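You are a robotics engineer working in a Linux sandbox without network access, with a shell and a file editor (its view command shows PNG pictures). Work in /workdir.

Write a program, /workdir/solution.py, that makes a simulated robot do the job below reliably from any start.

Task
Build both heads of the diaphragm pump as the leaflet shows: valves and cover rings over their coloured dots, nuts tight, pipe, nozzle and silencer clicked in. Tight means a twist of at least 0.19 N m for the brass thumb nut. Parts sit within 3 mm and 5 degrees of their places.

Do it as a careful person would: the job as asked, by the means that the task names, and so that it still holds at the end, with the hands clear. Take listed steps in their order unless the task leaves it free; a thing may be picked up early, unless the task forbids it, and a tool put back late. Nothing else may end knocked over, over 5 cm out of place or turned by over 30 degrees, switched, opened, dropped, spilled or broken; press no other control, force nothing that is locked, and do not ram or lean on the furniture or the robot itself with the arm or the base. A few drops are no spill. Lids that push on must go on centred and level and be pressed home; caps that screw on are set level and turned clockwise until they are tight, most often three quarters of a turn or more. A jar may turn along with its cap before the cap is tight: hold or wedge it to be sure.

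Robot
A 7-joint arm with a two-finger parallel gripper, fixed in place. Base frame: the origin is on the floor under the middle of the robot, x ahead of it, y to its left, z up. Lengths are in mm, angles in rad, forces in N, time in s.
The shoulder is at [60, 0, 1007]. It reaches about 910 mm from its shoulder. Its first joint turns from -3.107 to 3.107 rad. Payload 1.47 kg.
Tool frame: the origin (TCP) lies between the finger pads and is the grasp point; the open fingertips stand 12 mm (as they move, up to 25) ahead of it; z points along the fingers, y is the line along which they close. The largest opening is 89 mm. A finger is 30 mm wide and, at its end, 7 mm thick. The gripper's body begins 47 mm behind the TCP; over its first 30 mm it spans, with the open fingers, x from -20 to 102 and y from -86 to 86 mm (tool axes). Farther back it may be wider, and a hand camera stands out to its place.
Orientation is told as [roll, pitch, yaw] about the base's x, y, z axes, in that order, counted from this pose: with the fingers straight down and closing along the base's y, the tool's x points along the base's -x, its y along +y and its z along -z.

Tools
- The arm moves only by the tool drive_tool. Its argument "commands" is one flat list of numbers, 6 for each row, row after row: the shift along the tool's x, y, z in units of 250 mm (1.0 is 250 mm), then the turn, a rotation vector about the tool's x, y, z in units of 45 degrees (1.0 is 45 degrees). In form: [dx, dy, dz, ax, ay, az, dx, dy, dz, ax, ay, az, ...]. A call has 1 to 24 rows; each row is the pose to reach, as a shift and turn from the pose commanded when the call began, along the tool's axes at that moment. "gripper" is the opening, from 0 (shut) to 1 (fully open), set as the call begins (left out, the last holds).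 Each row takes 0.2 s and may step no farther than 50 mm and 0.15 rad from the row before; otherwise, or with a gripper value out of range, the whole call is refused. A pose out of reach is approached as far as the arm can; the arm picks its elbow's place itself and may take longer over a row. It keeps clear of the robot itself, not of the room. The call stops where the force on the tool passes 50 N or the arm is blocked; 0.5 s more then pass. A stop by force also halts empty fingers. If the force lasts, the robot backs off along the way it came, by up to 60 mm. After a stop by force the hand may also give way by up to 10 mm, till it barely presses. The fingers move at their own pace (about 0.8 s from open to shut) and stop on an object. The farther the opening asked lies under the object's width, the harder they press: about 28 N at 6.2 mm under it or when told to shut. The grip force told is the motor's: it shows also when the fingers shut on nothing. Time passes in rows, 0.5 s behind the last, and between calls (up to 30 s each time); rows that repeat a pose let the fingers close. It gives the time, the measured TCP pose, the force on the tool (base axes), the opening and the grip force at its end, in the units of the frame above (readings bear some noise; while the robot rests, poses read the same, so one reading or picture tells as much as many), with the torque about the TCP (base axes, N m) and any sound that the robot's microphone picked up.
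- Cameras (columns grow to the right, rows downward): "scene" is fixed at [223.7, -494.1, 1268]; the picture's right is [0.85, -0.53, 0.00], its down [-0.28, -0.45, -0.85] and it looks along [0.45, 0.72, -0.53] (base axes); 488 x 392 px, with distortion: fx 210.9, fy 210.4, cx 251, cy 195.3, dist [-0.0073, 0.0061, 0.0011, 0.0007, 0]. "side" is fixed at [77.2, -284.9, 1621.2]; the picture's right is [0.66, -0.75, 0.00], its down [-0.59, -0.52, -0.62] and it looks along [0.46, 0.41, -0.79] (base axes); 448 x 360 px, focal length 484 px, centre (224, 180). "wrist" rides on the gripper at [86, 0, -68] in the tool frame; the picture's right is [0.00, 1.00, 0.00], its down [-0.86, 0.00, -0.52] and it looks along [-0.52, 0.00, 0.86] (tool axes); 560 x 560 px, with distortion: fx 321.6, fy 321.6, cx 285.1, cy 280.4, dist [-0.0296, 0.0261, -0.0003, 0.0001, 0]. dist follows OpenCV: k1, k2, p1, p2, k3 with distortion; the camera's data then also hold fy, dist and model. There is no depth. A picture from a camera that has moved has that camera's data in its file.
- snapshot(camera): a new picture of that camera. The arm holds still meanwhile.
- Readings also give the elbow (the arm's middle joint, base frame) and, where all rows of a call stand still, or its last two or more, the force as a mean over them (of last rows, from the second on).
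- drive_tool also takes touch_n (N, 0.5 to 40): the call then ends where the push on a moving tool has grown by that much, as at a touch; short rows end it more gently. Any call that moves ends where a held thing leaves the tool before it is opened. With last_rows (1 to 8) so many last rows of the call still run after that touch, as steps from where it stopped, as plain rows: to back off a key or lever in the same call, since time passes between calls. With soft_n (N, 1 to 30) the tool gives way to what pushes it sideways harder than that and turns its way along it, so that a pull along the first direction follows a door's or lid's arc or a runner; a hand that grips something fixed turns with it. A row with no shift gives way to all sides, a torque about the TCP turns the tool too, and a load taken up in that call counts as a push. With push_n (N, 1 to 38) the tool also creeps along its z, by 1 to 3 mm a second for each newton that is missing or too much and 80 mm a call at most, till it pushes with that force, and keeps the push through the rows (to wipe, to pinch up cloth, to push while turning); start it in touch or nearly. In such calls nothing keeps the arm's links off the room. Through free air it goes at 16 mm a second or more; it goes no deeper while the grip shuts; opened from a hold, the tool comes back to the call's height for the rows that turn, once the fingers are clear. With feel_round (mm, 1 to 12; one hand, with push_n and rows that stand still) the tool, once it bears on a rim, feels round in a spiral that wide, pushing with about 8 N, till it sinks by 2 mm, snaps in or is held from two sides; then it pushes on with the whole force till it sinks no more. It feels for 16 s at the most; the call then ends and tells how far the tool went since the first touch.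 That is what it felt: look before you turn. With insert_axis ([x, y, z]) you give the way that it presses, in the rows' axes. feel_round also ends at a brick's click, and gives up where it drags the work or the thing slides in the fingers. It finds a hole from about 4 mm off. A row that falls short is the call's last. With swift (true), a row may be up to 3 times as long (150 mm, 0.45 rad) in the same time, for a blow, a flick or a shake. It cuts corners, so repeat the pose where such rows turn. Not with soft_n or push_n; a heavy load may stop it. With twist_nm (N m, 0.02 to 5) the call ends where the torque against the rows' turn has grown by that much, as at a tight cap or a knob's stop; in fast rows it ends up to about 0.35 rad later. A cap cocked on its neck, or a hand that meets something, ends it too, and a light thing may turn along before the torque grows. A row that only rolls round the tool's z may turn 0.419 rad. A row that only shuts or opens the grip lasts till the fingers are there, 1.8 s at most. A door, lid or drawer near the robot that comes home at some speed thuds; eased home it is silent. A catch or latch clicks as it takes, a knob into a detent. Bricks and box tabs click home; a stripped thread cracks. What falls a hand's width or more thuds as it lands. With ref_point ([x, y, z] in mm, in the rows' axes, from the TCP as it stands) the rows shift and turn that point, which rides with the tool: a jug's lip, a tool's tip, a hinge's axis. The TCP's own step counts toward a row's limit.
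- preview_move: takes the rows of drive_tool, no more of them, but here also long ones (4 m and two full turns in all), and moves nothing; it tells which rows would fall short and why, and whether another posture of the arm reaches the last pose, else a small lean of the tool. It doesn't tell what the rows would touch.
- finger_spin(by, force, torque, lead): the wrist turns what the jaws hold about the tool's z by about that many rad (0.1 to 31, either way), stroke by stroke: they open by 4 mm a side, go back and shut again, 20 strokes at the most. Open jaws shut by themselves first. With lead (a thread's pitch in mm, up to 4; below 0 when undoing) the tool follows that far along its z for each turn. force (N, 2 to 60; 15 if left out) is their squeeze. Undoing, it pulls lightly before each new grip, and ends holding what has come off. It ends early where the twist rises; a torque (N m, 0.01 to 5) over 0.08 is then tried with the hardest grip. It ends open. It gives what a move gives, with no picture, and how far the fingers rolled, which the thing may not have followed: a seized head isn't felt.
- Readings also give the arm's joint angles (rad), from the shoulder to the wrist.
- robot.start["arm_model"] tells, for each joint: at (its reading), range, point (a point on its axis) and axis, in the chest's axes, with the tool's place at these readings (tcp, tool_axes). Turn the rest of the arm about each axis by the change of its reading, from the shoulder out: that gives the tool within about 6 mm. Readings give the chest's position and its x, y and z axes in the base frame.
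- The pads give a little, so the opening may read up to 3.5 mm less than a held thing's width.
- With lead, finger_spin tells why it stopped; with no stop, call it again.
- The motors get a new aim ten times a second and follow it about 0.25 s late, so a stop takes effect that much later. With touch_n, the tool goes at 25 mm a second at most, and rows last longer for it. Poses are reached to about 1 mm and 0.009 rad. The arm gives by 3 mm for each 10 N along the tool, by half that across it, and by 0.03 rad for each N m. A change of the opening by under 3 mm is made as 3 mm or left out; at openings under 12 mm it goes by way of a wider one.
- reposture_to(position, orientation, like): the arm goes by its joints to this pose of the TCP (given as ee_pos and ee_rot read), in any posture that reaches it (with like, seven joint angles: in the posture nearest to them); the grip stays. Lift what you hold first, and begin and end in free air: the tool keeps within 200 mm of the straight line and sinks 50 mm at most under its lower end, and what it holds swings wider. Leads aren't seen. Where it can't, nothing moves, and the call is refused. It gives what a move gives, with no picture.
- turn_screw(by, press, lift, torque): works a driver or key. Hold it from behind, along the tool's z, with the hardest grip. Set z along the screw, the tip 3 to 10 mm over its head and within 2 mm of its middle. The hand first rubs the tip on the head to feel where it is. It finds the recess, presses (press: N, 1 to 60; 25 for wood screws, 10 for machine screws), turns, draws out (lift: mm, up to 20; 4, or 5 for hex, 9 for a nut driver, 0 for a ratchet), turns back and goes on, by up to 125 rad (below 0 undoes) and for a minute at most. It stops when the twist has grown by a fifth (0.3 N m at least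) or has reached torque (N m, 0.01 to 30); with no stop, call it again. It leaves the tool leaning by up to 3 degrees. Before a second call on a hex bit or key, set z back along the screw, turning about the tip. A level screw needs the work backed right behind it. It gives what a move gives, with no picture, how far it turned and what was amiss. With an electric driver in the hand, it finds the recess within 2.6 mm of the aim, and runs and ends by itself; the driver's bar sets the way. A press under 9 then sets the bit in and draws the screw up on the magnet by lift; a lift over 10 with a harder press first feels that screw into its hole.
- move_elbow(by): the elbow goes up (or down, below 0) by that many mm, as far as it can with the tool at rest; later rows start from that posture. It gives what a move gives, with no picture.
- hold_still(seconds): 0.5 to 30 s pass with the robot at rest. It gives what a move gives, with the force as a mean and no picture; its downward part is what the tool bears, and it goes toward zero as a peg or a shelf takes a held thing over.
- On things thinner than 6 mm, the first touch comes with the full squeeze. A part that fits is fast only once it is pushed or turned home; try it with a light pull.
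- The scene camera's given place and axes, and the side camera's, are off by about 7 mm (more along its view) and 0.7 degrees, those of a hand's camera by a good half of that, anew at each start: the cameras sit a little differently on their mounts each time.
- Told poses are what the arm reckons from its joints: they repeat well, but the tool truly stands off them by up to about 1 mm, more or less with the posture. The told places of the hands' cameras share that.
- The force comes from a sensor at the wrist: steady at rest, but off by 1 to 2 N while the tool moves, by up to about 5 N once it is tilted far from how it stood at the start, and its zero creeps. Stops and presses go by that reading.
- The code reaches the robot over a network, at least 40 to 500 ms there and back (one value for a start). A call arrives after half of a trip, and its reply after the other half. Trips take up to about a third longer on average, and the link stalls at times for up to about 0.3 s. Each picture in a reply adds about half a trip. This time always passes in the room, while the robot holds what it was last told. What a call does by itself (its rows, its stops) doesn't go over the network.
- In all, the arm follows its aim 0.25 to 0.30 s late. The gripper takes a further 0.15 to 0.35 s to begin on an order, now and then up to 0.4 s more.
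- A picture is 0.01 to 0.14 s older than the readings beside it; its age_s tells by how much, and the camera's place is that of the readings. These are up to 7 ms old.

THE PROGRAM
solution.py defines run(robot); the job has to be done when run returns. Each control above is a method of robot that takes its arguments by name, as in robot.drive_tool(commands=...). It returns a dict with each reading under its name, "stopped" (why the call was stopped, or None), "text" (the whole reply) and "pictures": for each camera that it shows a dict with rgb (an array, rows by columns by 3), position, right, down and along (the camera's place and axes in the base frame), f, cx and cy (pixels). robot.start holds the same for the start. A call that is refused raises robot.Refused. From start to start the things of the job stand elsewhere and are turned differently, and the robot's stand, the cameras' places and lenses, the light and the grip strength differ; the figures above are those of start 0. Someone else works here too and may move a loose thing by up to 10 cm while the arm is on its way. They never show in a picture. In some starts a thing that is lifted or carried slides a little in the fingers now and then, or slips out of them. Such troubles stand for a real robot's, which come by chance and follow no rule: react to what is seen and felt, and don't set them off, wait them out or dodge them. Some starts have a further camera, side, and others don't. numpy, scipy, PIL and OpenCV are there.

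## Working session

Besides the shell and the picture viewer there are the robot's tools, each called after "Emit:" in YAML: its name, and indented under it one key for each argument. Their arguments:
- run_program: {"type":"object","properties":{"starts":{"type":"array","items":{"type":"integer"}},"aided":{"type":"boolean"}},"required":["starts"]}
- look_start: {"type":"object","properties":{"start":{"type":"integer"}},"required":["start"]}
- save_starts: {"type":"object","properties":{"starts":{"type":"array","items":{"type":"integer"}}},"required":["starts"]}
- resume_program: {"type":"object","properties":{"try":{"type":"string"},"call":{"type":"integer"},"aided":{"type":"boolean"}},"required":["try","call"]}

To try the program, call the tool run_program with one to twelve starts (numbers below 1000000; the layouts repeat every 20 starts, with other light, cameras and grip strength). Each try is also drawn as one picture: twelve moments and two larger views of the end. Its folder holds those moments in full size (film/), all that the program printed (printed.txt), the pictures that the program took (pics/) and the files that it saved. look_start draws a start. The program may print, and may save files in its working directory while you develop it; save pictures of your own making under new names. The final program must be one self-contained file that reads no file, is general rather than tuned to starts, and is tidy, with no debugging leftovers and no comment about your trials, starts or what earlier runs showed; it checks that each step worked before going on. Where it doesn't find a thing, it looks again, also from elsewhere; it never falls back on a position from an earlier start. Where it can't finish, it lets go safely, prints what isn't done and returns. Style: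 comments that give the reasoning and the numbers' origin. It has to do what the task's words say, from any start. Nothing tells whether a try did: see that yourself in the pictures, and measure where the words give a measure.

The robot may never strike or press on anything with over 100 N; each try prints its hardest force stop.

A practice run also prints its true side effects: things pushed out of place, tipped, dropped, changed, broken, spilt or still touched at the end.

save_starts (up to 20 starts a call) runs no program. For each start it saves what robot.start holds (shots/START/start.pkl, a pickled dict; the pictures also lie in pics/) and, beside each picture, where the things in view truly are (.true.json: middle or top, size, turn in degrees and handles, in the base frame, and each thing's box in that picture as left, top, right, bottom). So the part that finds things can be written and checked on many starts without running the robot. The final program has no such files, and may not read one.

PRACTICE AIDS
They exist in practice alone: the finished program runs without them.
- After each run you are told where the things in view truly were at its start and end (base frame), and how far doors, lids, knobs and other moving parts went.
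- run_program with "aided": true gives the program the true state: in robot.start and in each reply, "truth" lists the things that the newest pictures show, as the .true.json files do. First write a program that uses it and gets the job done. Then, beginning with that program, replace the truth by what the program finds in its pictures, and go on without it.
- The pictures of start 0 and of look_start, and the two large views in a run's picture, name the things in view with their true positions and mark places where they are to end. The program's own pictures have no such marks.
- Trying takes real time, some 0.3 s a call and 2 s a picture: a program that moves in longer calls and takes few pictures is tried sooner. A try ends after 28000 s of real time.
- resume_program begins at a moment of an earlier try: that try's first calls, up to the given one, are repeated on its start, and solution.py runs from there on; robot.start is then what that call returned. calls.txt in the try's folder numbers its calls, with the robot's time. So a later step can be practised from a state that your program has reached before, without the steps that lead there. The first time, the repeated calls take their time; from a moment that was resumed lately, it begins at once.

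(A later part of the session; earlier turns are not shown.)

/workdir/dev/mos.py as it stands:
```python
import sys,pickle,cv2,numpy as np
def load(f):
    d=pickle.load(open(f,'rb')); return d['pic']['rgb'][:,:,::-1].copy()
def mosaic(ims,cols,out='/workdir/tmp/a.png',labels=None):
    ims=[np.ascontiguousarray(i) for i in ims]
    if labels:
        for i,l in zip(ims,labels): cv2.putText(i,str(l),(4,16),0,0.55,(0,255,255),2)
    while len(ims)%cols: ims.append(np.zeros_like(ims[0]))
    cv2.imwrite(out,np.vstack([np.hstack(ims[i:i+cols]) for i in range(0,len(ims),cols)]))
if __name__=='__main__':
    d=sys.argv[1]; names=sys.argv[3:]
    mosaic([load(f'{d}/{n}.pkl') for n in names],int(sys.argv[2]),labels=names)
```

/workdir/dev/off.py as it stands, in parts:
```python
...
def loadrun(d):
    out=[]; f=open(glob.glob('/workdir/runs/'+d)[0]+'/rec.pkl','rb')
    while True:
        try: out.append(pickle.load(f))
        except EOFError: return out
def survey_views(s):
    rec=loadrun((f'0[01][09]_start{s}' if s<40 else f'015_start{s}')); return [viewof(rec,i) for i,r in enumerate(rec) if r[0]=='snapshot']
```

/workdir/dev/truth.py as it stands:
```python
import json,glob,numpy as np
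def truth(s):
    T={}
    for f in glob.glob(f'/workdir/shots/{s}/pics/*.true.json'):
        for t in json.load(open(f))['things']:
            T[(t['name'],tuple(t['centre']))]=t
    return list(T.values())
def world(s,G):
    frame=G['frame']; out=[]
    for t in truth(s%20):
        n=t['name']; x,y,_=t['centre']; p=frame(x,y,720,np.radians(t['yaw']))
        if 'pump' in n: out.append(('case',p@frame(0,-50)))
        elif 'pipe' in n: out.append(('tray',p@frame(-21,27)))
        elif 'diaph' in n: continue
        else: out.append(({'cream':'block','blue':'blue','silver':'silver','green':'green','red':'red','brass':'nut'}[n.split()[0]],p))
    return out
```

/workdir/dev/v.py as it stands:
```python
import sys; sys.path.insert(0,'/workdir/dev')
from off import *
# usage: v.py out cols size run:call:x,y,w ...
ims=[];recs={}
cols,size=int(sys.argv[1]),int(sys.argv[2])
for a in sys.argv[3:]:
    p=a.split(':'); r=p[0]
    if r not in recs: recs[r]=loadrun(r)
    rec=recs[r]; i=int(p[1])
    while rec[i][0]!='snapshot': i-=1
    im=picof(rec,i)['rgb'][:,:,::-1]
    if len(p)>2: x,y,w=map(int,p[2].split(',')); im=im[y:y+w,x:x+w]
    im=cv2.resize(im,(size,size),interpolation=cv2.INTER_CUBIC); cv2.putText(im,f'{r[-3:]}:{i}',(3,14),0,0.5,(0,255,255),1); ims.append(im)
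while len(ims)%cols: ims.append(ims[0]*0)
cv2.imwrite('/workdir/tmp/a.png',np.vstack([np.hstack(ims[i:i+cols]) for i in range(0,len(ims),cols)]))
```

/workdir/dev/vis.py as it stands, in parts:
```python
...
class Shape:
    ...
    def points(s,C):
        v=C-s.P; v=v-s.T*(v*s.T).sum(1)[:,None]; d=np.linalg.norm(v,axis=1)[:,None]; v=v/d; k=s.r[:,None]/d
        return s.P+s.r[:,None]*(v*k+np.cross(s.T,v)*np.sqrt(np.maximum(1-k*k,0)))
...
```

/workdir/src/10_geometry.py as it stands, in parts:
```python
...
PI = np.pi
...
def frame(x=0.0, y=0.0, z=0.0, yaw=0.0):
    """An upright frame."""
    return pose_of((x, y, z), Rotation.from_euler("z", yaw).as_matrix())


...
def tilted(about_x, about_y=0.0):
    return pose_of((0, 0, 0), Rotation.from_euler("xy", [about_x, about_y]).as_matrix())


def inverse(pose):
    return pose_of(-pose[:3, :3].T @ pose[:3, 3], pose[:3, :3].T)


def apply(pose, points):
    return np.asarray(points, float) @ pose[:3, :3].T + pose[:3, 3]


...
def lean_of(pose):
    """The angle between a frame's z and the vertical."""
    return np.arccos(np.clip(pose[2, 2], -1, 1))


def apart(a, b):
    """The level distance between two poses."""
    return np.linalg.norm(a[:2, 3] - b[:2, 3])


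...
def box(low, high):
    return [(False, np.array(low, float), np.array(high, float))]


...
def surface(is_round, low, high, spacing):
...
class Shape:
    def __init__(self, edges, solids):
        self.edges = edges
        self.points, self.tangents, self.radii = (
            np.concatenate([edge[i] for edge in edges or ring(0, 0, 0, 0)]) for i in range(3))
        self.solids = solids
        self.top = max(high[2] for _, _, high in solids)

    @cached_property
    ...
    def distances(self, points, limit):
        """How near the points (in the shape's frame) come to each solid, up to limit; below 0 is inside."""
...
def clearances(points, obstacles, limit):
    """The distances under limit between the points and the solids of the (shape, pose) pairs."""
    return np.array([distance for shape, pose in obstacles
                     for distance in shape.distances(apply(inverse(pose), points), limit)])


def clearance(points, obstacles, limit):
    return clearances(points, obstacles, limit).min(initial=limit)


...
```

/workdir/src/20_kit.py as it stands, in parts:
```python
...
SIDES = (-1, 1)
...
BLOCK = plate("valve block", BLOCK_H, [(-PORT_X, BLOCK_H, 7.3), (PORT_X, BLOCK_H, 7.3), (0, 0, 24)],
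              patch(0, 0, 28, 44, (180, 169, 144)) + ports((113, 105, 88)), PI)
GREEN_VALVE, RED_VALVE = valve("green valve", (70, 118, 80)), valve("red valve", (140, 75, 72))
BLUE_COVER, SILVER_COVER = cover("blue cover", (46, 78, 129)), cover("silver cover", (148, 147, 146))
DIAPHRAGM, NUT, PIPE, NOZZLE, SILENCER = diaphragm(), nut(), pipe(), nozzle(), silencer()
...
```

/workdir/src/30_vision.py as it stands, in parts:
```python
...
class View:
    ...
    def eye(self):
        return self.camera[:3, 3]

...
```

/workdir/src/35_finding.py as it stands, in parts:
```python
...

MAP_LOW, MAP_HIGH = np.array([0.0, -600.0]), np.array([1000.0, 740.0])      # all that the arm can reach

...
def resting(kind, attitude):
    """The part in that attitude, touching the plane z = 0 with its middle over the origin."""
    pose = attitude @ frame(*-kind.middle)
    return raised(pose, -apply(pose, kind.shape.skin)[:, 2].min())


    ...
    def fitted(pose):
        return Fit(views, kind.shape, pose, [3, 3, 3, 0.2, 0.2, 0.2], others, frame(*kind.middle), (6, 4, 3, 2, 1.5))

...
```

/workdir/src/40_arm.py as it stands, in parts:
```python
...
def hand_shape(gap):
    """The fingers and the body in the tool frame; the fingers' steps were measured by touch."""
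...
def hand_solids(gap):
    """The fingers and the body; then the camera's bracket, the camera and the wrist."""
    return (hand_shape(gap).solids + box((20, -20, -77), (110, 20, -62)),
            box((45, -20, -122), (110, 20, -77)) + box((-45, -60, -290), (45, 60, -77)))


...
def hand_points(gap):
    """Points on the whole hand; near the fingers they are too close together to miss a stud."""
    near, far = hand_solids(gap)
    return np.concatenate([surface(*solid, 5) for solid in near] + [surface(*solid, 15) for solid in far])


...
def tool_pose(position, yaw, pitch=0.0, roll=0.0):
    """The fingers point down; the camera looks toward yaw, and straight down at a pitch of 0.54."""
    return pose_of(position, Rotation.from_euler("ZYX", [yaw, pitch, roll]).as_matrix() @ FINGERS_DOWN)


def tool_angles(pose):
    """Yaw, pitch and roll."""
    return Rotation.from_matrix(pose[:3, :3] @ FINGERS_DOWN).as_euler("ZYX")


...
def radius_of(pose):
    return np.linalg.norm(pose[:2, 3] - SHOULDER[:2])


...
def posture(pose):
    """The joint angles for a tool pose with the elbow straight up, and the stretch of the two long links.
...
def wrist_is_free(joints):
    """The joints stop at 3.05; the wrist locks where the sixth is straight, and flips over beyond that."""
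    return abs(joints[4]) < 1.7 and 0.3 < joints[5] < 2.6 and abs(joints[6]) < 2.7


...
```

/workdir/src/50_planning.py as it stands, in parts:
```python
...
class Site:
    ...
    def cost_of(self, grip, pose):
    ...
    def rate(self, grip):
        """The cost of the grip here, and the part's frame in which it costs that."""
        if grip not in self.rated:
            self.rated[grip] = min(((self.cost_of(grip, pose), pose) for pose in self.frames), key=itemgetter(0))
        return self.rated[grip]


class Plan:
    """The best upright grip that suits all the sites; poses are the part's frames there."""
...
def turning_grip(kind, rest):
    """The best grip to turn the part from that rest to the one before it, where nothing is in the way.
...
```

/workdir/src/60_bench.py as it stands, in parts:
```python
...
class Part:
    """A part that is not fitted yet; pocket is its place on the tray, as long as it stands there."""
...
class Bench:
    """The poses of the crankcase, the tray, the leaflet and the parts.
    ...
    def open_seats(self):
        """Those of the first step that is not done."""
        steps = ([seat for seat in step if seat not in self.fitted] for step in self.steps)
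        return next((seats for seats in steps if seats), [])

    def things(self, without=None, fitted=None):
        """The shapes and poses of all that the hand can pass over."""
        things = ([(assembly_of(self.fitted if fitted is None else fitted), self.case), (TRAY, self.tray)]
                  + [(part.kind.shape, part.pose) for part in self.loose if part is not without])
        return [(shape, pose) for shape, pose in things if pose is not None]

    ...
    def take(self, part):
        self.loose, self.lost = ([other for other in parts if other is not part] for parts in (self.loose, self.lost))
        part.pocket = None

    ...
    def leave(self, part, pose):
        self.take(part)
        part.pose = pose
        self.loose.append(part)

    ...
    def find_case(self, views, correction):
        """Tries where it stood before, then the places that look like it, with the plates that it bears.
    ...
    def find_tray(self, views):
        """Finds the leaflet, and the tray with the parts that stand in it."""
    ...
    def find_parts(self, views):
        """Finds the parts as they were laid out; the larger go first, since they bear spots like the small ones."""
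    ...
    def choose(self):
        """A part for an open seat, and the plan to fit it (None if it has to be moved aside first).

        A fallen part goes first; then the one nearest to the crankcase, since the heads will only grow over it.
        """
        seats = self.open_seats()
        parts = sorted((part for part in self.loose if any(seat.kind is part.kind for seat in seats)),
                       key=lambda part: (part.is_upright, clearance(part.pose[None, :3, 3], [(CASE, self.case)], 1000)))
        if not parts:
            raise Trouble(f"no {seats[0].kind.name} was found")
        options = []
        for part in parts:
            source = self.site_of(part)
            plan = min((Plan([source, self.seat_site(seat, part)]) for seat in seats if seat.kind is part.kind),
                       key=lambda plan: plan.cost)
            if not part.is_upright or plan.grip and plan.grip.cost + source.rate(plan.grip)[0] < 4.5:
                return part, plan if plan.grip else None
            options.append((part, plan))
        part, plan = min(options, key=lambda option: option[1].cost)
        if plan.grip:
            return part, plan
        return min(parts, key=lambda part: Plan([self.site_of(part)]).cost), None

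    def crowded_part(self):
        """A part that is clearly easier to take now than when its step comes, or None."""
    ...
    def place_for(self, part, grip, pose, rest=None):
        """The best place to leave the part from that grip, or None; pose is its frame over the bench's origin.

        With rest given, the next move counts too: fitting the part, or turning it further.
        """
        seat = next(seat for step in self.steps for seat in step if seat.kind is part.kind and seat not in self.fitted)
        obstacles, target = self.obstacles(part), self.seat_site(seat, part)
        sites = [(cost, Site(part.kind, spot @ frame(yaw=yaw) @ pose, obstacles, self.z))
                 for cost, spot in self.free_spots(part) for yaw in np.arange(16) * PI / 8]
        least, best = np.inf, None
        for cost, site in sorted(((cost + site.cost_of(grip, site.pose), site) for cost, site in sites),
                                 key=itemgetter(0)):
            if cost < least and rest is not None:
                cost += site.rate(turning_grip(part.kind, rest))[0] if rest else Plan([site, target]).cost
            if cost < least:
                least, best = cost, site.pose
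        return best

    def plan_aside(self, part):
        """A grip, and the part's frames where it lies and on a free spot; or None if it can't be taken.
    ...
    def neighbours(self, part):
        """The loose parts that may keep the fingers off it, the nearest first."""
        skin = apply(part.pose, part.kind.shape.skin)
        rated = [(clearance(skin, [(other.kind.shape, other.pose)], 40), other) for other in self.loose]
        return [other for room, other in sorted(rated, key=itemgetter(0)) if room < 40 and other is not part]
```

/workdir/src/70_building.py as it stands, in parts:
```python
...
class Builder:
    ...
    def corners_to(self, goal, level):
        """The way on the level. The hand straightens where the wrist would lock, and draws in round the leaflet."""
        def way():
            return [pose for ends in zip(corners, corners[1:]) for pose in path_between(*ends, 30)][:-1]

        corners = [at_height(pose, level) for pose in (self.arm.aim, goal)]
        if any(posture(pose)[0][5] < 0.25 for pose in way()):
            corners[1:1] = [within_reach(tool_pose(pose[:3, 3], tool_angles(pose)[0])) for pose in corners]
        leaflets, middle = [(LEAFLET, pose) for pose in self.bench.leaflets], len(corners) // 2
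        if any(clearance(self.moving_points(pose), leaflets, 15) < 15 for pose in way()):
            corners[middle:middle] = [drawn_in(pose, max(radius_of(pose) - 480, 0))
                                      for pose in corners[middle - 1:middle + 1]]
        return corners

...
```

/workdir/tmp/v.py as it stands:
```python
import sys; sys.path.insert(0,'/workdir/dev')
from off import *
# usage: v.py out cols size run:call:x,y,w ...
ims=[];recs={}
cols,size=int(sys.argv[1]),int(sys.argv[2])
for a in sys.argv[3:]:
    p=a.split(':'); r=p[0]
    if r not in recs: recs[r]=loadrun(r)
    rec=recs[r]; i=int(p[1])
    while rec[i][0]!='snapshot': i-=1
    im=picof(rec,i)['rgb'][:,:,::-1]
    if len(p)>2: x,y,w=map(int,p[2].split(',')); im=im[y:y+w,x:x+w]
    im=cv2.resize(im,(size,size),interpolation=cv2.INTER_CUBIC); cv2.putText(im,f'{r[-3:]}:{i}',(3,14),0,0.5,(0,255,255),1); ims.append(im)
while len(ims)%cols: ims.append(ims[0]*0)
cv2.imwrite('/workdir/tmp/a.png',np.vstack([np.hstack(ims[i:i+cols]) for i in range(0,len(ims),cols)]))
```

View /workdir/runs/019_start119/film.png

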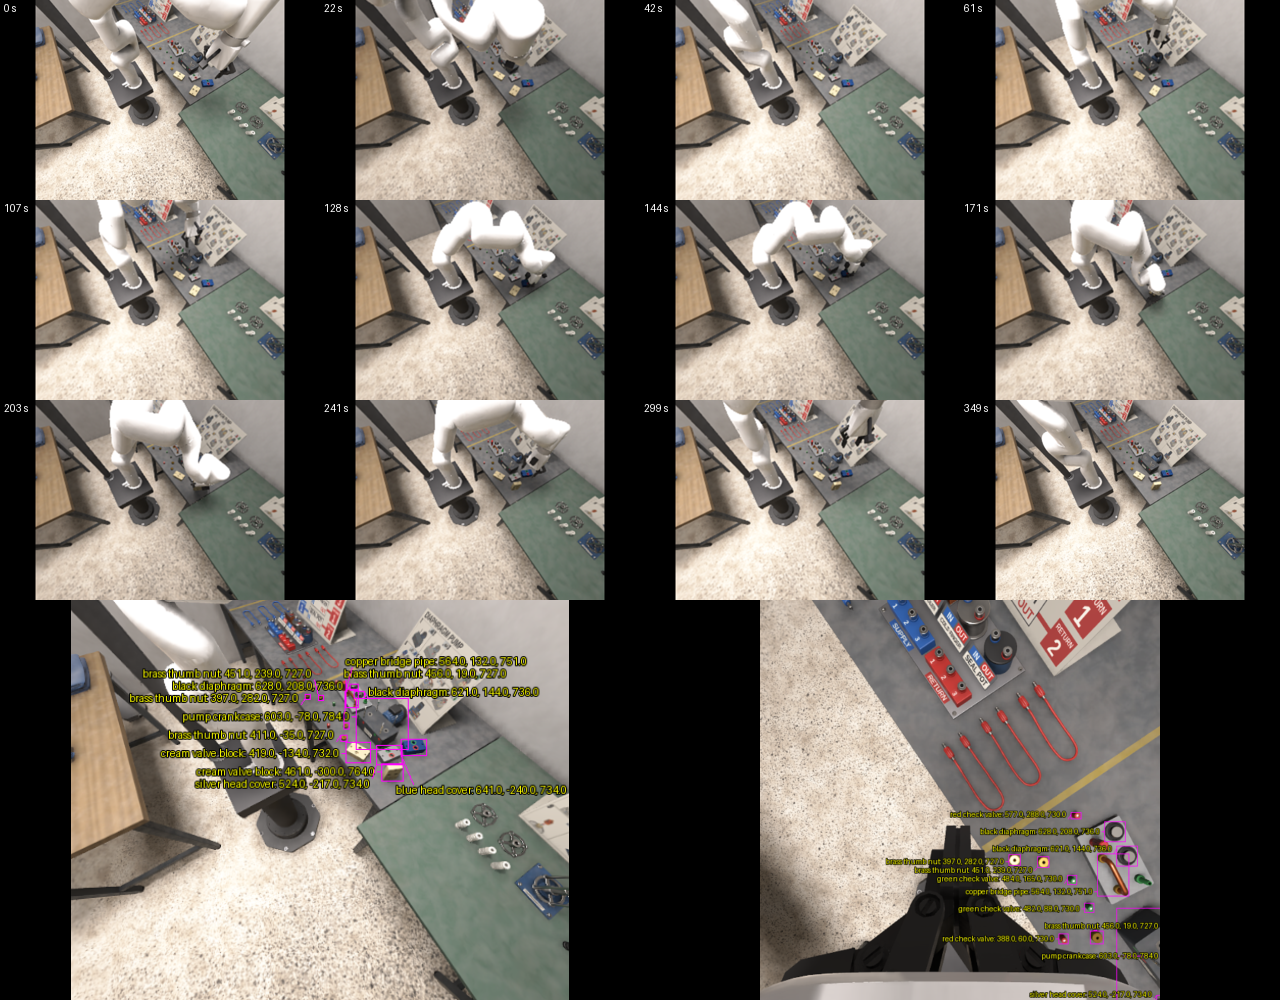

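```bash
cd /workdir && python3 - <<'E'
import sys; sys.path.insert(0,'/workdir/dev')
from off import *
rec=loadrun('019_start119')
for i in (166,167,168,170): o=rec[i][2]; print(i,o['ee_pos'],o['ee_rot'],o['contact_force'],o['ft_torque'],o['clock'])
print(rec[168][2]['text'])
E
python3 dev/v.py 2 450 019_start119:169 019_start119:161; python3 -c "
from PIL import Image
a=Image.open('/workdir/runs/019_start119/film/09_241s.png'); print(a.size)"
```

```text
166 [467.8, -251.2, 890.0] [0.005, 0.623, 0.983] [-0.4, 1.0, 0.9] [-0.05, -0.1, 0.1] 288.4
167 [488.0, -235.1, 891.9] [0.005, 0.827, 1.183] [-0.4, 1.1, 1.2] [0.01, -0.11, 0.08] 289.7
168 [488.4, -235.8, 827.4] [0.002, 0.824, 1.184] [-0.9, -0.2, 1.7] [0.09, -0.11, 0.1] 293.5
170 [487.7, -234.7, 891.4] [0.004, 0.829, 1.185] [-0.2, 1.1, 0.7] [-0.03, -0.05, 0.06] 295.4
clock: 293.5
ee_pos: [488.4, -235.8, 827.4]
ee_rot: [0.002, 0.824, 1.184]
contact_force: [-0.9, -0.2, 1.7]
ft_torque: [0.09, -0.11, 0.1]
finger_gap: 67.6
grasp_force: 0.1
joint angles: [-0.182, 0.417, -0.01, 2.044, -0.922, 1.115, 2.382]
elbow: [224.1, -31.0, 1253.0]
joints allow a turn about the tool's z of: [0.698, -5.585]
chest position: [0.1, -0.1, 1007.1]
chest axes: [[1.0, 0.0, 0.0], [0.0, 1.0, 0.0], [0.0, 0.0, 1.0]]
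stopped in row 4: the force on the tool changed by as much as was asked; the commanded pose now lies on the row's line, as far along as the tool got
(640, 400)
```

View /workdir/tmp/a.png

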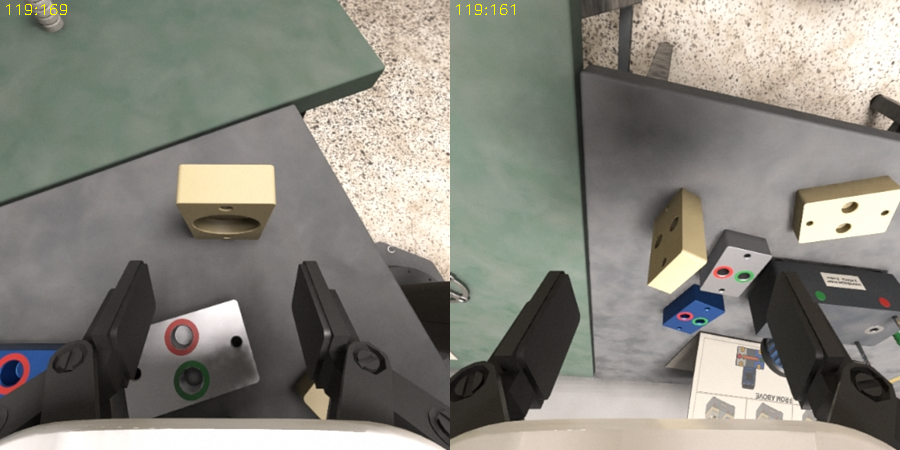

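```bash
cd /workdir && python3 - <<'E'
def sub(f,a,b,n=1):
    s=open(f).read(); assert s.count(a)>=1,(f,a); open(f,'w').write(s.replace(a,b,n))
f='src/40_arm.py'
sub(f,'''    """The fingers and the body; then the camera's bracket, the camera and the wrist."""
    return (hand_shape(gap).solids + box((20, -20, -77), (110, 20, -62)),
            box((45, -20, -122), (110, 20, -77)) + box((-45, -60, -290), (45, 60, -77)))
''','''    """The fingers, the body and the camera's bracket; the housing (felt at x = -56); the camera and the wrist."""
    return (hand_shape(gap).solids + box((20, -20, -77), (110, 20, -62)), box((-61, -62, -140), (45, 62, -77)),
            box((45, -20, -122), (110, 20, -77)) + box((-61, -62, -290), (45, 62, -140)))
''')
sub(f,'''    near, far = hand_solids(gap)
    return np.concatenate([surface(*solid, 5) for solid in near] + [surface(*solid, 15) for solid in far])
''','''    return np.concatenate([surface(*solid, spacing)
                           for solids, spacing in zip(hand_solids(gap), (5, 7, 15)) for solid in solids])
''')
E
cat > dev/worlds.py <<'E'
import sys,time; sys.path.insert(0,'/workdir/dev')
import off
from off import *
from truth import world
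SH={'valve block':'block','blue cover':'blue','silver cover':'silver','green valve':'green','red valve':'red','thumb nut':'nut'}
def load(s):
    d=pickle.load(open(f'/workdir/tmp/world{s}.pkl','rb')); b=Bench()
    b.case,b.tray,b.leaflets,b.work_area=d['case'],d['tray'],d['leaflets'],d['area']
    for p in b.loose: p.pose=b.tray@frame(*p.pocket)
    K={k.name:k for k in (GREEN_VALVE,RED_VALVE,NUT,BLOCK,BLUE_COVER,SILVER_COVER)}
    b.loose+=[Part(K[n],p) for n,p in d['parts']]
    return b
if __name__=='__main__':
  for s in map(int,sys.argv[1:]):
    t0=time.time(); V=survey_views(s+20)[:8]; b=Bench(); b.find_case(V,np.eye(4)); b.find_tray(V); b.find_parts(V)
    W=world(s,vars(off)); err=[]
    for p in b.loose:
        if p.pocket is None: err.append(min([apart(p.pose,q) for n,q in W if n==SH[p.kind.name]],default=-1))
    print(s,'lost',[p.kind.name for p in b.lost],'leaf',len(b.leaflets),'max err',np.round(sorted(err)[-2:],1),'tray',[round(apart(b.tray,q),1) for n,q in W if n=='tray'],round(time.time()-t0),flush=True)
    pickle.dump(dict(case=b.case,tray=b.tray,leaflets=b.leaflets,area=b.work_area,parts=[(p.kind.name,p.pose) for p in b.loose if p.pocket is None]),open(f'/workdir/tmp/world{s}.pkl','wb'))
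E
export OMP_NUM_THREADS=1 OPENBLAS_NUM_THREADS=1; python3 dev/worlds.py 0 1 2 3 4 5 6 7 8 9 > tmp/w0.txt 2>&1 & python3 dev/worlds.py 10 11 12 13 14 15 16 17 18 19 > tmp/w1.txt 2>&1; wait; cat tmp/w0.txt tmp/w1.txt
```

```text
0 lost [] leaf 1 max err [1.5 2. ] tray [np.float64(1.3)] 36
1 lost ['thumb nut'] leaf 1 max err [  1.6 644.7] tray [np.float64(1.0)] 33
2 lost [] leaf 1 max err [  2.3 685.9] tray [np.float64(0.8)] 34
3 lost [] leaf 1 max err [3.7 4.9] tray [np.float64(2.3)] 33
4 lost ['thumb nut'] leaf 1 max err [1.2 2.4] tray [np.float64(0.8)] 34
5 lost [] leaf 1 max err [1.9 2.1] tray [np.float64(2.2)] 34
6 lost [] leaf 1 max err [4.2 4.2] tray [np.float64(4.6)] 35
7 lost [] leaf 1 max err [1.3 1.5] tray [np.float64(1.4)] 35
8 lost [] leaf 1 max err [2.1 2.1] tray [np.float64(1.6)] 36
9 lost ['valve block', 'thumb nut'] leaf 1 max err [  2.1 413.3] tray [np.float64(1.5)] 37
10 lost [] leaf 1 max err [1.5 1.7] tray [np.float64(1.4)] 36
11 lost [] leaf 1 max err [1.1 1.2] tray [np.float64(0.5)] 34
12 lost [] leaf 1 max err [1.3 1.5] tray [np.float64(0.5)] 34
13 lost [] leaf 1 max err [0.9 0.9] tray [np.float64(0.8)] 33
14 lost [] leaf 1 max err [1.6 1.8] tray [np.float64(1.0)] 34
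15 lost [] leaf 1 max err [1.9 2.4] tray [np.float64(1.8)] 34
16 lost [] leaf 1 max err [0.6 0.6] tray [np.float64(0.4)] 35
17 lost [] leaf 1 max err [2.8 3.4] tray [np.float64(2.8)] 33
18 lost [] leaf 1 max err [2.2 2.3] tray [np.float64(1.8)] 36
19 lost [] leaf 1 max err [1.5 1.6] tray [np.float64(0.6)] 37
```

```bash
cd /workdir && cat > dev/t12.py <<'E'
import sys; sys.path.insert(0,'/workdir/dev')
import off
from off import *
from truth import world
for s in map(int,sys.argv[1:]):
    V=survey_views(s); print(s,len(V),[v.eye.round().tolist() for v in V[:10]])
    off.log=lambda *a: print(*a) if 'cand' in a[0] or 'find' in a[0] else 0
    V=V[:8] if s>=40 else V
    b=Bench(); b.find_case(V,np.eye(4)); b.find_tray(V); b.find_parts(V)
    print([(n,q[:2,3].round().tolist()) for n,q in world(s,vars(off)) if n in('nut','block','green','red')])
E
export OMP_NUM_THREADS=1 OPENBLAS_NUM_THREADS=1; python3 dev/t12.py 22 24 > tmp/w0.txt 2>&1 & python3 dev/t12.py 21 29 > tmp/w1.txt 2>&1; wait; cat tmp/w0.txt tmp/w1.txt | awk '/find/{p=($0~/nut|block/)} !/cand|find/||p' | cut -c1-330
```

```text
22 7 [[310.0, 299.0, 1191.0], [448.0, 33.0, 1189.0], [359.0, -250.0, 1190.0], [590.0, -283.0, 1189.0], [659.0, 2.0, 1189.0], [589.0, 281.0, 1191.0], [418.0, 457.0, 1191.0]]
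  find valve block
   candidate [ 379.74 -193.9 ] 96.50880397799305 1.7807034973512617
   candidate [ 407.91 -286.64] 78.27788999057444 1.7545801379190633
   candidate [  27.53 -402.32] 1.0504927558918695 1.1947483965444898
  find thumb nut
   candidate [373.63 261.33] 6.869998111961196e-13 1.8392937732677832
   candidate [368.65 -47.37] -1.704777309264445e-12 1.807293416194196
   candidate [ 411.9  -111.11] -7.63333123551244e-13 1.797146757443746
   candidate [359.4  136.36] -9.414441857132009e-13 1.7514621445638108
[('block', [379.0, -194.0]), ('green', [333.0, 65.0]), ('red', [372.0, 219.0]), ('block', [406.0, -287.0]), ('green', [314.0, -22.0]), ('red', [388.0, 71.0]), ('nut', [358.0, 137.0]), ('nut', [373.0, 262.0]), ('nut', [368.0, -47.0]), ('nut', [411.0, -111.0])]
24 7 [[312.0, 300.0, 1191.0], [448.0, 34.0, 1192.0], [358.0, -250.0, 1191.0], [591.0, -281.0, 1189.0], [660.0, -0.0, 1190.0], [590.0, 282.0, 1190.0], [417.0, 457.0, 1191.0]]
  find valve block
   candidate [ 358.35 -209.56] 111.6886572996692 1.8021499091073085
   candidate [328.64 -31.29] 63.104240413429125 1.6930509196188217
  find thumb nut
   candidate [468.05 473.01] 4.579998741307465e-13 1.8544149805409038
   candidate [420.52 170.95] 8.651108733580766e-13 1.7913067546384087
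   candidate [366.35 261.26] 1.2467774351336986e-12 1.771469501414931
[('block', [328.0, -31.0]), ('green', [289.0, 355.0]), ('red', [293.0, 235.0]), ('block', [358.0, -210.0]), ('green', [299.0, 191.0]), ('red', [654.0, 417.0]), ('nut', [281.0, 85.0]), ('nut', [420.0, 171.0]), ('nut', [467.0, 473.0]), ('nut', [366.0, 261.0])]
21 7 [[310.0, 297.0, 1190.0], [449.0, 34.0, 1190.0], [359.0, -251.0, 1190.0], [590.0, -280.0, 1189.0], [661.0, -1.0, 1191.0], [589.0, 282.0, 1188.0], [417.0, 456.0, 1190.0]]
  find valve block
   candidate [ 322.52 -261.02] 4.605014323624159 1.7911691308021545
   candidate [303.26 -89.08] -1.7713620850240719 1.5381443820348601
   candidate [  26.89 -331.03] 2.290049565732895 1.1915062660208116
  find thumb nut
   candidate [607.74 149.27] 3.663998993045972e-12 1.8770674483685554
   candidate [654.11 242.65] -1.348555184940531e-12 1.8454295541597017
   candidate [400.64 250.27] -2.5444437451708134e-13 1.8222760501362028
[('block', [323.0, -260.0]), ('green', [405.0, 187.0]), ('red', [351.0, 87.0]), ('block', [304.0, -88.0]), ('green', [337.0, 188.0]), ('red', [287.0, -8.0]), ('nut', [654.0, 244.0]), ('nut', [608.0, 150.0]), ('nut', [401.0, 251.0]), ('nut', [297.0, 168.0])]
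29 7 [[310.0, 300.0, 1190.0], [447.0, 33.0, 1191.0], [358.0, -251.0, 1190.0], [590.0, -280.0, 1191.0], [660.0, 0.0, 1191.0], [590.0, 281.0, 1191.0], [418.0, 457.0, 1190.0]]
  find valve block
   candidate [  27.04 -334.47] 1.1625548177031804 1.1677769804902898
  find thumb nut
   candidate [532.22 418.98] -2.7479992447844784e-12 1.8536617029260831
   candidate [221.22 296.49] 9.15999748261493e-13 1.8061780139682737
   candidate [241.16 511.91] 2.7988881196878947e-12 1.7560992015334298
[('block', [283.0, -10.0]), ('green', [286.0, 191.0]), ('red', [511.0, 200.0]), ('block', [243.0, 110.0]), ('green', [325.0, 343.0]), ('red', [445.0, 180.0]), ('nut', [533.0, 418.0]), ('nut', [282.0, 368.0]), ('nut', [222.0, 296.0]), ('nut', [243.0, 511.0])]
```

```bash
cd /workdir && sed -i 's/np.array(\[0.0, -600.0\])/np.array([120.0, -600.0])/' src/35_finding.py && cat > dev/plan3.py <<'E'
import sys,time; sys.path.insert(0,'/workdir/dev')
import off
from off import *
from truth import world
KS={'block':BLOCK,'blue':BLUE_COVER,'silver':SILVER_COVER,'green':GREEN_VALVE,'red':RED_VALVE,'nut':NUT}
def load(s):
    d=pickle.load(open(f'/workdir/tmp/world{s}.pkl','rb')); b=Bench(); W=world(s,vars(off))
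    b.case,b.tray,b.leaflets=d['case'],d['tray'],d['leaflets']
    for p in b.loose: p.pose=b.tray@frame(*p.pocket)
    b.loose+=[Part(KS[n],q) for n,q in W if n in KS]
    corners=[apply(pose,(s*210,0,0))[:2] for pose in b.leaflets for s in SIDES]
    b.work_area=cv2.convexHull(np.float32([pose[:2,3] for _,pose in b.things()]+corners))
    return b
def step(b,out):
    part,plan=None if b.fitted else b.crowded_part(),None
    if part is None: part,plan=b.choose()
    if plan:
        out.append(f'{part.kind.name[:2]}{plan.cost:.0f}'); b.take(part); b.fitted.append(plan.sites[1].seat); return part
    for p in [part]+b.neighbours(part):
        plan=b.plan_aside(p)
        if plan: break
    else: out.append('STUCK '+part.kind.name); return False
    g,start,end=plan; l=np.degrees(lean_of(end))
    out.append(f'<{p.kind.name[:2]} {np.degrees(lean_of(start)):.0f}>{l:.0f} p{np.degrees(tool_angles(start@g.tool)[1]):.0f}>')
    # what the part does when let go
    t={11:0,69:31}.get(round(l),90 if round(l)==101 and not p.kind.below else None)
    if t is not None: end=frame(*apply(end,p.kind.middle)[:2],b.z,np.arctan2(end[0,2],-end[1,2]))@resting(p.kind,tilted(np.radians(t)))
    b.leave(p,end); return True
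if __name__=='__main__':
  for s in map(int,sys.argv[1:]):
    t0=time.time(); b=load(s); out=[]; snaps={}
    while b.open_seats() and len(out)<30:
        snaps.setdefault(len(b.fitted),([(p.kind.name,p.pose,p.pocket) for p in b.loose],[sum(b.steps,[]).index(x) for x in b.fitted]))
        if not step(b,out): break
    print(s,' '.join(out),round(time.time()-t0),flush=True)
    pickle.dump(snaps,open(f'/workdir/tmp/states{s}.pkl','wb'))
E
export OMP_NUM_THREADS=1 OPENBLAS_NUM_THREADS=1; timeout 560 python3 dev/plan3.py 0 1 2 3 4 5 6 7 8 9 > tmp/w0.txt 2>&1 & timeout 560 python3 dev/plan3.py 10 11 12 13 14 15 16 17 18 19 > tmp/w1.txt 2>&1; wait; cat tmp/w0.txt tmp/w1.txt
```

```text
0 di3 di2 va1 va1 gr1 re1 re3 gr3 si1 bl1 th1 th1 th1 <th 0>0 p34> th1 pi0 no7 si2 34
1 <si 0>0 p-9> di3 di2 va2 va1 re1 re3 gr3 gr3 si2 bl2 th1 th1 th1 th1 pi0 no7 si2 29
2 <th 0>0 p0> di3 di2 va2 va1 re2 gr1 gr3 re3 si1 bl1 th1 th1 th1 th7 pi0 no7 si2 45
3 <si 0>0 p0> di3 di2 va3 va1 gr1 gr1 re3 <re 0>0 p-26> re3 si1 bl1 th3 th2 th1 th1 pi0 no7 si2 181
4 <si 0>0 p0> <th 0>0 p-9> di3 di2 va1 va1 gr1 re1 gr3 re4 si1 bl1 th1 th1 th1 <th 0>0 p-9> th1 pi0 no7 si2 56
5 di3 di2 va1 va1 re3 re1 gr3 gr3 si1 bl1 th1 th1 <th 0>0 p9> th1 <th 0>0 p-17> th1 pi0 no7 si2 84
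6 <si 0>0 p-0> di3 di2 va2 va1 re2 gr1 gr3 re3 bl2 si2 th4 th1 th1 th1 pi0 no7 si2 45
10 <si 0>0 p0> di3 di2 va2 va1 gr1 re1 gr3 re3 si1 bl1 th1 th1 th1 <th 0>0 p-9> th1 pi0 no7 si2 53
11 <si 0>0 p0> di3 di2 va1 va1 re2 gr1 re3 gr3 si2 bl2 th1 th1 th1 th1 pi0 no7 si2 31
12 di3 di2 va1 va1 re1 re1 gr3 <gr 0>0 p17> gr3 <bl 0>0 p0> bl2 <si 0>0 p0> si2 th1 th1 th1 <th 0>0 p52> th1 pi0 no7 si2 227
13 di3 di2 va1 va1 re2 re1 gr3 gr3 si2 bl2 th5 th1 th1 th1 pi0 no7 si2 27
14 <si 0>0 p0> di3 di2 va2 va1 re1 re1 gr3 gr3 si2 bl2 th1 th1 th1 th1 pi0 no7 si2 27
15 di3 di2 va1 va1 re1 gr1 re3 gr3 si2 bl1 th1 th1 th1 <th 0>0 p17> th1 pi0 no7 si2 47
16 di3 di2 va1 va1 re1 re1 gr3 gr3 si2 bl2 th1 th1 <th 0>0 p26> th1 <th 0>0 p34> th1 pi0 no7 si2 52
```

```bash
cd /workdir && python3 - <<'E'
def sub(f,a,b,n=1):
    s=open(f).read(); assert s.count(a)>=1,(f,a); open(f,'w').write(s.replace(a,b,n))
f='src/10_geometry.py'
sub(f,'''        self.top = max(high[2] for _, _, high in solids)
''','''        bounds = np.array([corner for _, *corners in solids for corner in corners])
        self.top, self.corners = bounds[:, 2].max(), np.array(list(product(*zip(bounds.min(0), bounds.max(0)))))
''')
sub(f,'''    return np.array([distance for shape, pose in obstacles
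                     for distance in shape.distances(apply(inverse(pose), points), limit)])
''','''    distances = []
    for shape, pose in obstacles:
        low = points[points[:, 2] < apply(pose, shape.corners)[:, 2].max() + limit]
        distances += shape.distances(apply(inverse(pose), low), limit) if len(low) else []
    return np.array(distances)
''')
E
python3 - <<'E'
import sys; sys.path.insert(0,'/workdir/dev')
from off import *
for pitch in (51,67):
  for r in (330,450,570,680):
    print('pitch',pitch,'r',r,' | '.join(f'{w}: '+' '.join(f'{x:.1f}' for x in posture(tool_pose((60+r,0,735),PI-np.radians(w),np.radians(pitch)))[0][4:])+f' {posture(tool_pose((60+r,0,735),PI-np.radians(w),np.radians(pitch)))[1]:.0f}' for w in (0,30,60,90,120,150)))
import pickle
s=pickle.load(open('/workdir/shots/0/start.pkl','rb')); print([j['range'] for j in (s['arm_model']['joints'] if isinstance(s['arm_model'],dict) else s['arm_model'])])
E
```

```text
pitch 51 r 330 0: -3.1 0.9 3.1 195 | 30: -2.2 0.8 3.1 221 | 60: -1.5 0.9 2.9 276 | 90: -1.0 1.0 2.8 345 | 120: -0.6 1.2 2.9 413 | 150: -0.3 1.4 3.0 460
pitch 51 r 450 0: -3.1 0.7 3.1 311 | 30: -2.3 0.7 2.9 325 | 60: -1.5 0.9 2.7 371 | 90: -1.0 1.1 2.6 445 | 120: -0.6 1.4 2.7 521 | 150: -0.3 1.7 2.9 576
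pitch 51 r 570 0: -3.1 0.4 3.1 430 | 30: -2.2 0.6 2.7 430 | 60: -1.4 0.9 2.5 470 | 90: -0.9 1.2 2.4 548 | 120: -0.6 1.7 2.5 630 | 150: -0.3 2.1 2.7 693
pitch 51 r 680 0: -3.1 0.2 3.1 539 | 30: -1.9 0.5 2.3 521 | 60: -1.3 0.9 2.2 562 | 90: -0.9 1.5 2.1 643 | 120: -0.6 1.9 2.3 735 | 150: -0.4 2.1 2.7 801
pitch 67 r 330 0: -3.1 1.5 -3.1 170 | 30: -2.1 1.2 -3.0 223 | 60: -1.4 1.2 3.1 302 | 90: -0.9 1.3 2.9 386 | 120: -0.6 1.5 2.9 464 | 150: -0.3 1.7 3.0 518
pitch 67 r 450 0: -3.1 1.2 -3.1 274 | 30: -2.3 1.1 3.1 311 | 60: -1.5 1.2 2.9 386 | 90: -1.0 1.4 2.7 478 | 120: -0.6 1.7 2.7 567 | 150: -0.3 2.1 2.8 632
pitch 67 r 570 0: -3.1 0.9 3.1 387 | 30: -2.3 1.0 2.9 412 | 60: -1.6 1.1 2.7 479 | 90: -1.0 1.5 2.5 575 | 120: -0.8 2.1 2.4 671 | 150: -0.4 2.3 2.7 747
pitch 67 r 680 0: -3.1 0.7 3.1 494 | 30: -2.2 0.8 2.7 508 | 60: -1.5 1.1 2.4 568 | 90: -1.1 1.7 2.1 665 | 120: -0.8 2.1 2.3 775 | 150: -0.5 2.3 2.7 854Traceback (most recent call last):
  File "<stdin>", line 7, in <module>
KeyError: 'joints'
```

```bash
cd /workdir && python3 - <<'E'
def sub(f,a,b,n=1):
    s=open(f).read(); assert s.count(a)>=1,(f,a); open(f,'w').write(s.replace(a,b,n))
sub('src/40_arm.py','abs(joints[6]) < 2.7','abs(joints[6]) < 2.9')
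sub('src/70_building.py','if any(posture(pose)[0][5] < 0.25 for pose in way()):','if not all(wrist_is_free(posture(pose)[0]) for pose in way()):')
sub('src/60_bench.py','''        least, best = np.inf, None
        for cost, site in sorted(((cost + site.cost_of(grip, site.pose), site) for cost, site in sites),
                                 key=itemgetter(0)):
            if cost < least and rest is not None:
                cost += site.rate(turning_grip(part.kind, rest))[0] if rest else Plan([site, target]).cost
            if cost < least:
                least, best = cost, site.pose
        return best
''','''        options = []
        for cost, site in sorted(((cost + site.cost_of(grip, site.pose), site) for cost, site in sites),
                                 key=itemgetter(0)):
            if cost < np.inf and len(options) < 6:
                if rest is not None:
                    cost += site.rate(turning_grip(part.kind, rest))[0] if rest else Plan([site, target]).cost
                options += [(cost, site.pose)] if cost < np.inf else []
        return min(options, key=itemgetter(0))[1] if options else None
''')
E
cat > dev/plan4.py <<'E'
import sys,time; sys.path.insert(0,'/workdir/dev')
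from plan3 import *
K={k.name:k for k in (GREEN_VALVE,RED_VALVE,NUT,BLOCK,BLUE_COVER,SILVER_COVER,PIPE,NOZZLE,SILENCER,DIAPHRAGM)}
LIES={DIAPHRAGM:[(31,0),(180,0)],BLOCK:[(180,0),(0,90),(90,0)],BLUE_COVER:[(180,0),(0,90)],SILVER_COVER:[(180,0),(0,90)],GREEN_VALVE:[(90,0),(180,0)],RED_VALVE:[(90,0),(180,0)],NUT:[(180,0),(67,0),(90,0)],PIPE:[(100.3,0)],NOZZLE:[(90,0),(100,0)],SILENCER:[(90,0)]}
def case(s,n,seed):
    rng=np.random.default_rng(seed); b=load(s); parts,fit=pickle.load(open(f'/workdir/tmp/states{s}.pkl','rb'))[n]
    b.loose=[Part(K[k],p,q) for k,p,q in parts]; b.fitted=[sum(b.steps,[])[i] for i in fit]
    seat=b.open_seats()[0]; part=next(p for p in b.loose if p.kind is seat.kind); k=part.kind
    a,c=part.pose[:2,3],(b.case@seat.pose)[:2,3]; b.take(part); lie=LIES[k][rng.integers(len(LIES[k]))]
    for _ in range(500):
        xy=a+(c-a)*rng.random()+rng.normal(size=2)*25
        pose=frame(*xy,b.z,rng.random()*7)@resting(k,tilted(*np.radians(lie)))
        room=clearance(apply(pose,k.shape.skin),b.things(),60)
        if room>0.5: break
    b.leave(part,pose); return b,part,lie,room
if __name__=='__main__':
  t00=time.time()
  for seed in range(int(sys.argv[1]),10000):
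    if time.time()-t00>float(sys.argv[2]): break
    rng=np.random.default_rng(seed+999); s=int(rng.integers(20)); n=int(rng.integers(17))
    if not os.path.exists(f'/workdir/tmp/states{s}.pkl'): continue
    t0=time.time(); b,part,lie,room=case(s,n,seed); out=[]; r=radius_of(part.pose)
    while len(out)<6 and step(b,out) is True: pass
    print(s,n,seed,part.kind.name,lie,f'room {room:.0f} r {r:.0f}:',' '.join(out),round(time.time()-t0),flush=True)
E
export OMP_NUM_THREADS=1 OPENBLAS_NUM_THREADS=1; timeout 560 python3 dev/plan3.py 7 8 9 3 > tmp/w0.txt 2>&1 & timeout 560 python3 dev/plan3.py 17 18 19 12 > tmp/w1.txt 2>&1; wait; cat tmp/w0.txt tmp/w1.txt
```

```text
7 <si 0>0 p0> di3 di5 va2 va1 re3 gr1 gr3 <re 0>0 p17> re3 si1 bl1 th3 th2 th1 <th 0>0 p-9> th1 pi0 no7 si2 39
8 di3 di2 va1 <va 0>0 p0> va1 gr1 re1 re3 gr3 bl2 <si 0>0 p-9> si2 th1 th1 th1 th1 pi0 no7 si2 19
9 di3 di2 va4 <va 0>0 p-17> va1 re3 re1 gr3 gr3 si3 bl4 th1 th1 th1 th1 pi0 no7 si2 14
3 <si 0>0 p0> di3 di2 va3 va1 gr1 gr1 re3 <re 0>0 p-26> re3 si1 bl1 th3 th2 th1 th1 pi0 no7 si2 24
17 <th 0>0 p0> di3 di2 va1 va1 re1 gr1 re3 gr3 si3 bl1 th4 th1 th1 th1 pi0 no7 si2 23
18 <si 0>0 p34> di3 di2 va2 va1 re4 gr1 gr3 re3 bl3 si1 th1 th1 th1 <th 0>0 p17> th1 pi0 no7 si2 21
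19 <si 0>0 p0> di3 di2 va1 va1 gr1 re1 gr3 re3 si1 bl1 th1 th1 th1 <th 0>0 p-17> th1 pi0 no7 si2 29
12 di3 di2 va1 va1 re1 re1 gr3 <gr 0>0 p17> gr3 si4 <bl 0>0 p0> bl2 th1 th1 th1 <th 0>0 p52> th1 pi0 no7 si2 33
```

```bash
cd /workdir && export OMP_NUM_THREADS=1 OPENBLAS_NUM_THREADS=1; timeout 570 python3 dev/plan4.py 0 450 > tmp/w0.txt 2>&1 & timeout 570 python3 dev/plan4.py 1000 450 > tmp/w1.txt 2>&1; wait; cat tmp/w0.txt tmp/w1.txt | sort -k4,5 | cut -c1-150
```

```text
                         ~~~~^^^^^^^
                         ~~~~^^^^^^^
                      ~~~~~~~~~~~~^^^^^^^^^^^^^^^^^
                      ~~~~~~~~~~~~^^^^^^^^^^^^^^^^^
          ~~~~~~~~~~~~~~^^^^^^^^^^^^^^^^^^^^^^^^
          ~~~~~~~~~~~~~~^^^^^^^^^^^^^^^^^^^^^^^^
    plan=b.plan_aside(p)
    plan=b.plan_aside(p)
StopIteration
StopIteration
  File "/workdir/src/50_planning.py", line 176, in turning_grip
  File "/workdir/src/50_planning.py", line 176, in turning_grip
  File "/workdir/dev/plan3.py", line 20, in step
  File "/workdir/dev/plan3.py", line 20, in step
  File "/workdir/dev/plan4.py", line 23, in <module>
  File "/workdir/dev/plan4.py", line 23, in <module>
  File "/workdir/src/60_bench.py", line 244, in place_for
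  File "/workdir/src/60_bench.py", line 244, in place_for
  File "/workdir/src/60_bench.py", line 256, in plan_aside
  File "/workdir/src/60_bench.py", line 256, in plan_aside
    return next(grip for _, grip in both if passes_part(grip))
    return next(grip for _, grip in both if passes_part(grip))
11 9 1000 blue cover (180, 0) room 60 r 592: <bl 180>180 p-8> <bl 180>180 p-2> <bl 180>180 p-2> <bl 180>180 p-2> <bl 180>180 p-2> <bl 180>180 p-2> 14
15 8 1016 blue cover (0, 90) room 60 r 744: STUCK blue cover 0
4 8 1 blue cover (180, 0) room 19 r 484: <bl 180>180 p-2> <bl 180>180 p-2> <bl 180>180 p-2> <bl 180>180 p-2> <bl 180>180 p-2> <bl 180>180 p-2> 23
4 9 1001 blue cover (0, 90) room 60 r 445: STUCK blue cover 4
6 8 1019 blue cover (180, 0) room 33 r 631: <bl 180>180 p3> <bl 180>180 p9> <bl 180>180 p9> <bl 180>180 p9> <bl 180>180 p9> <bl 180>180 p9> 14
Traceback (most recent call last):
Traceback (most recent call last):
0 7 1002 green valve (180, 0) room 43 r 674: <gr 180>180 p-2> <gr 180>180 p-2> <gr 180>180 p-2> <gr 180>180 p-2> <gr 180>180 p-2> <gr 180>180 p-2> 28
0 7 1021 green valve (90, 0) room 60 r 699: <gr 90>90 p-1> <gr 90>11 p51> gr3 13
12 6 3 green valve (180, 0) room 13 r 511: <gr 180>180 p-2> <gr 180>180 p-2> <gr 180>180 p-2> <gr 180>180 p-2> <gr 180>180 p-2> <gr 180>180 p-2> 31
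14 4 1023 green valve (90, 0) room 9 r 359: <gr 90>90 p-1> <gr 90>11 p51> re1 9
15 4 1011 green valve (90, 0) room 20 r 474: <gr 90>90 p-1> <gr 90>11 p51> re1 12
15 5 1004 green valve (180, 0) room 20 r 493: <gr 180>180 p-8> <gr 180>180 p-2> <gr 180>180 p-2> <gr 180>180 p-2> <gr 180>180 p-2> <gr 180>180 p-2> 47
17 4 1013 green valve (90, 0) room 14 r 478: <gr 90>90 p-1> <gr 90>11 p51> gr1 11
9 4 1014 green valve (180, 0) room 40 r 348: <gr 180>180 p-8> <gr 180>180 p-2> <gr 180>180 p-2> <gr 180>180 p-2> <gr 180>180 p-2> <gr 180>180 p-2> 29
    end = self.place_for(part, grip, pose, rest) if grip else None
    end = self.place_for(part, grip, pose, rest) if grip else None
13 15 1009 nozzle (100, 0) room 1 r 527: <no 100>100 p49> <no 100>0 p61> no6 20
7 15 1015 nozzle (100, 0) room 21 r 588: <no 100>100 p-8> <no 100>0 p61> no6 7
16 15 1003 nozzle (90, 0) room 2 r 596: STUCK nozzle 12
3 14 1007 pipe (100.3, 0) room 6 r 459: <pi 100>100 p-9> <pi 100>0 p61> pi0 3
    cost += site.rate(turning_grip(part.kind, rest))[0] if rest else Plan([site, target]).cost
    cost += site.rate(turning_grip(part.kind, rest))[0] if rest else Plan([site, target]).cost
4 16 1017 silencer (90, 0) room 2 r 437: <si 90>90 p24> <si 90>0 p-38> si2 34
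8 16 1018 silencer (90, 0) room 20 r 501: <si 90>90 p-1> <si 90>0 p-38> si2 6
    while len(out)<6 and step(b,out) is True: pass
    while len(out)<6 and step(b,out) is True: pass
14 10 1005 thumb nut (67, 0) room 30 r 346: <th 67>11 p15> th1 4
14 12 1012 thumb nut (90, 0) room 60 r 359: <th 90>90 p-1> <th 90>11 p-21> th1 6
15 12 1022 thumb nut (90, 0) room 26 r 396: <th 90>90 p62> <th 90>11 p-21> th1 55
16 13 0 thumb nut (90, 0) room 43 r 749: <th 90>11 p-21> th1 3
18 10 2 thumb nut (90, 0) room 60 r 474: <th 90>11 p-21> th1 3
6 12 1006 thumb nut (67, 0) room 15 r 484: STUCK thumb nut 19
7 12 1008 thumb nut (67, 0) room 60 r 457: <th 67>0 p-24> th1 3
18 3 1010 valve block (90, 0) room 28 r 626: <va 90>0 p64> va1 2
5 3 4 valve block (90, 0) room 26 r 416: <va 90>0 p-47> va1 2
6 2 1020 valve block (90, 0) room 40 r 424: <va 90>0 p-47> va1 1
```

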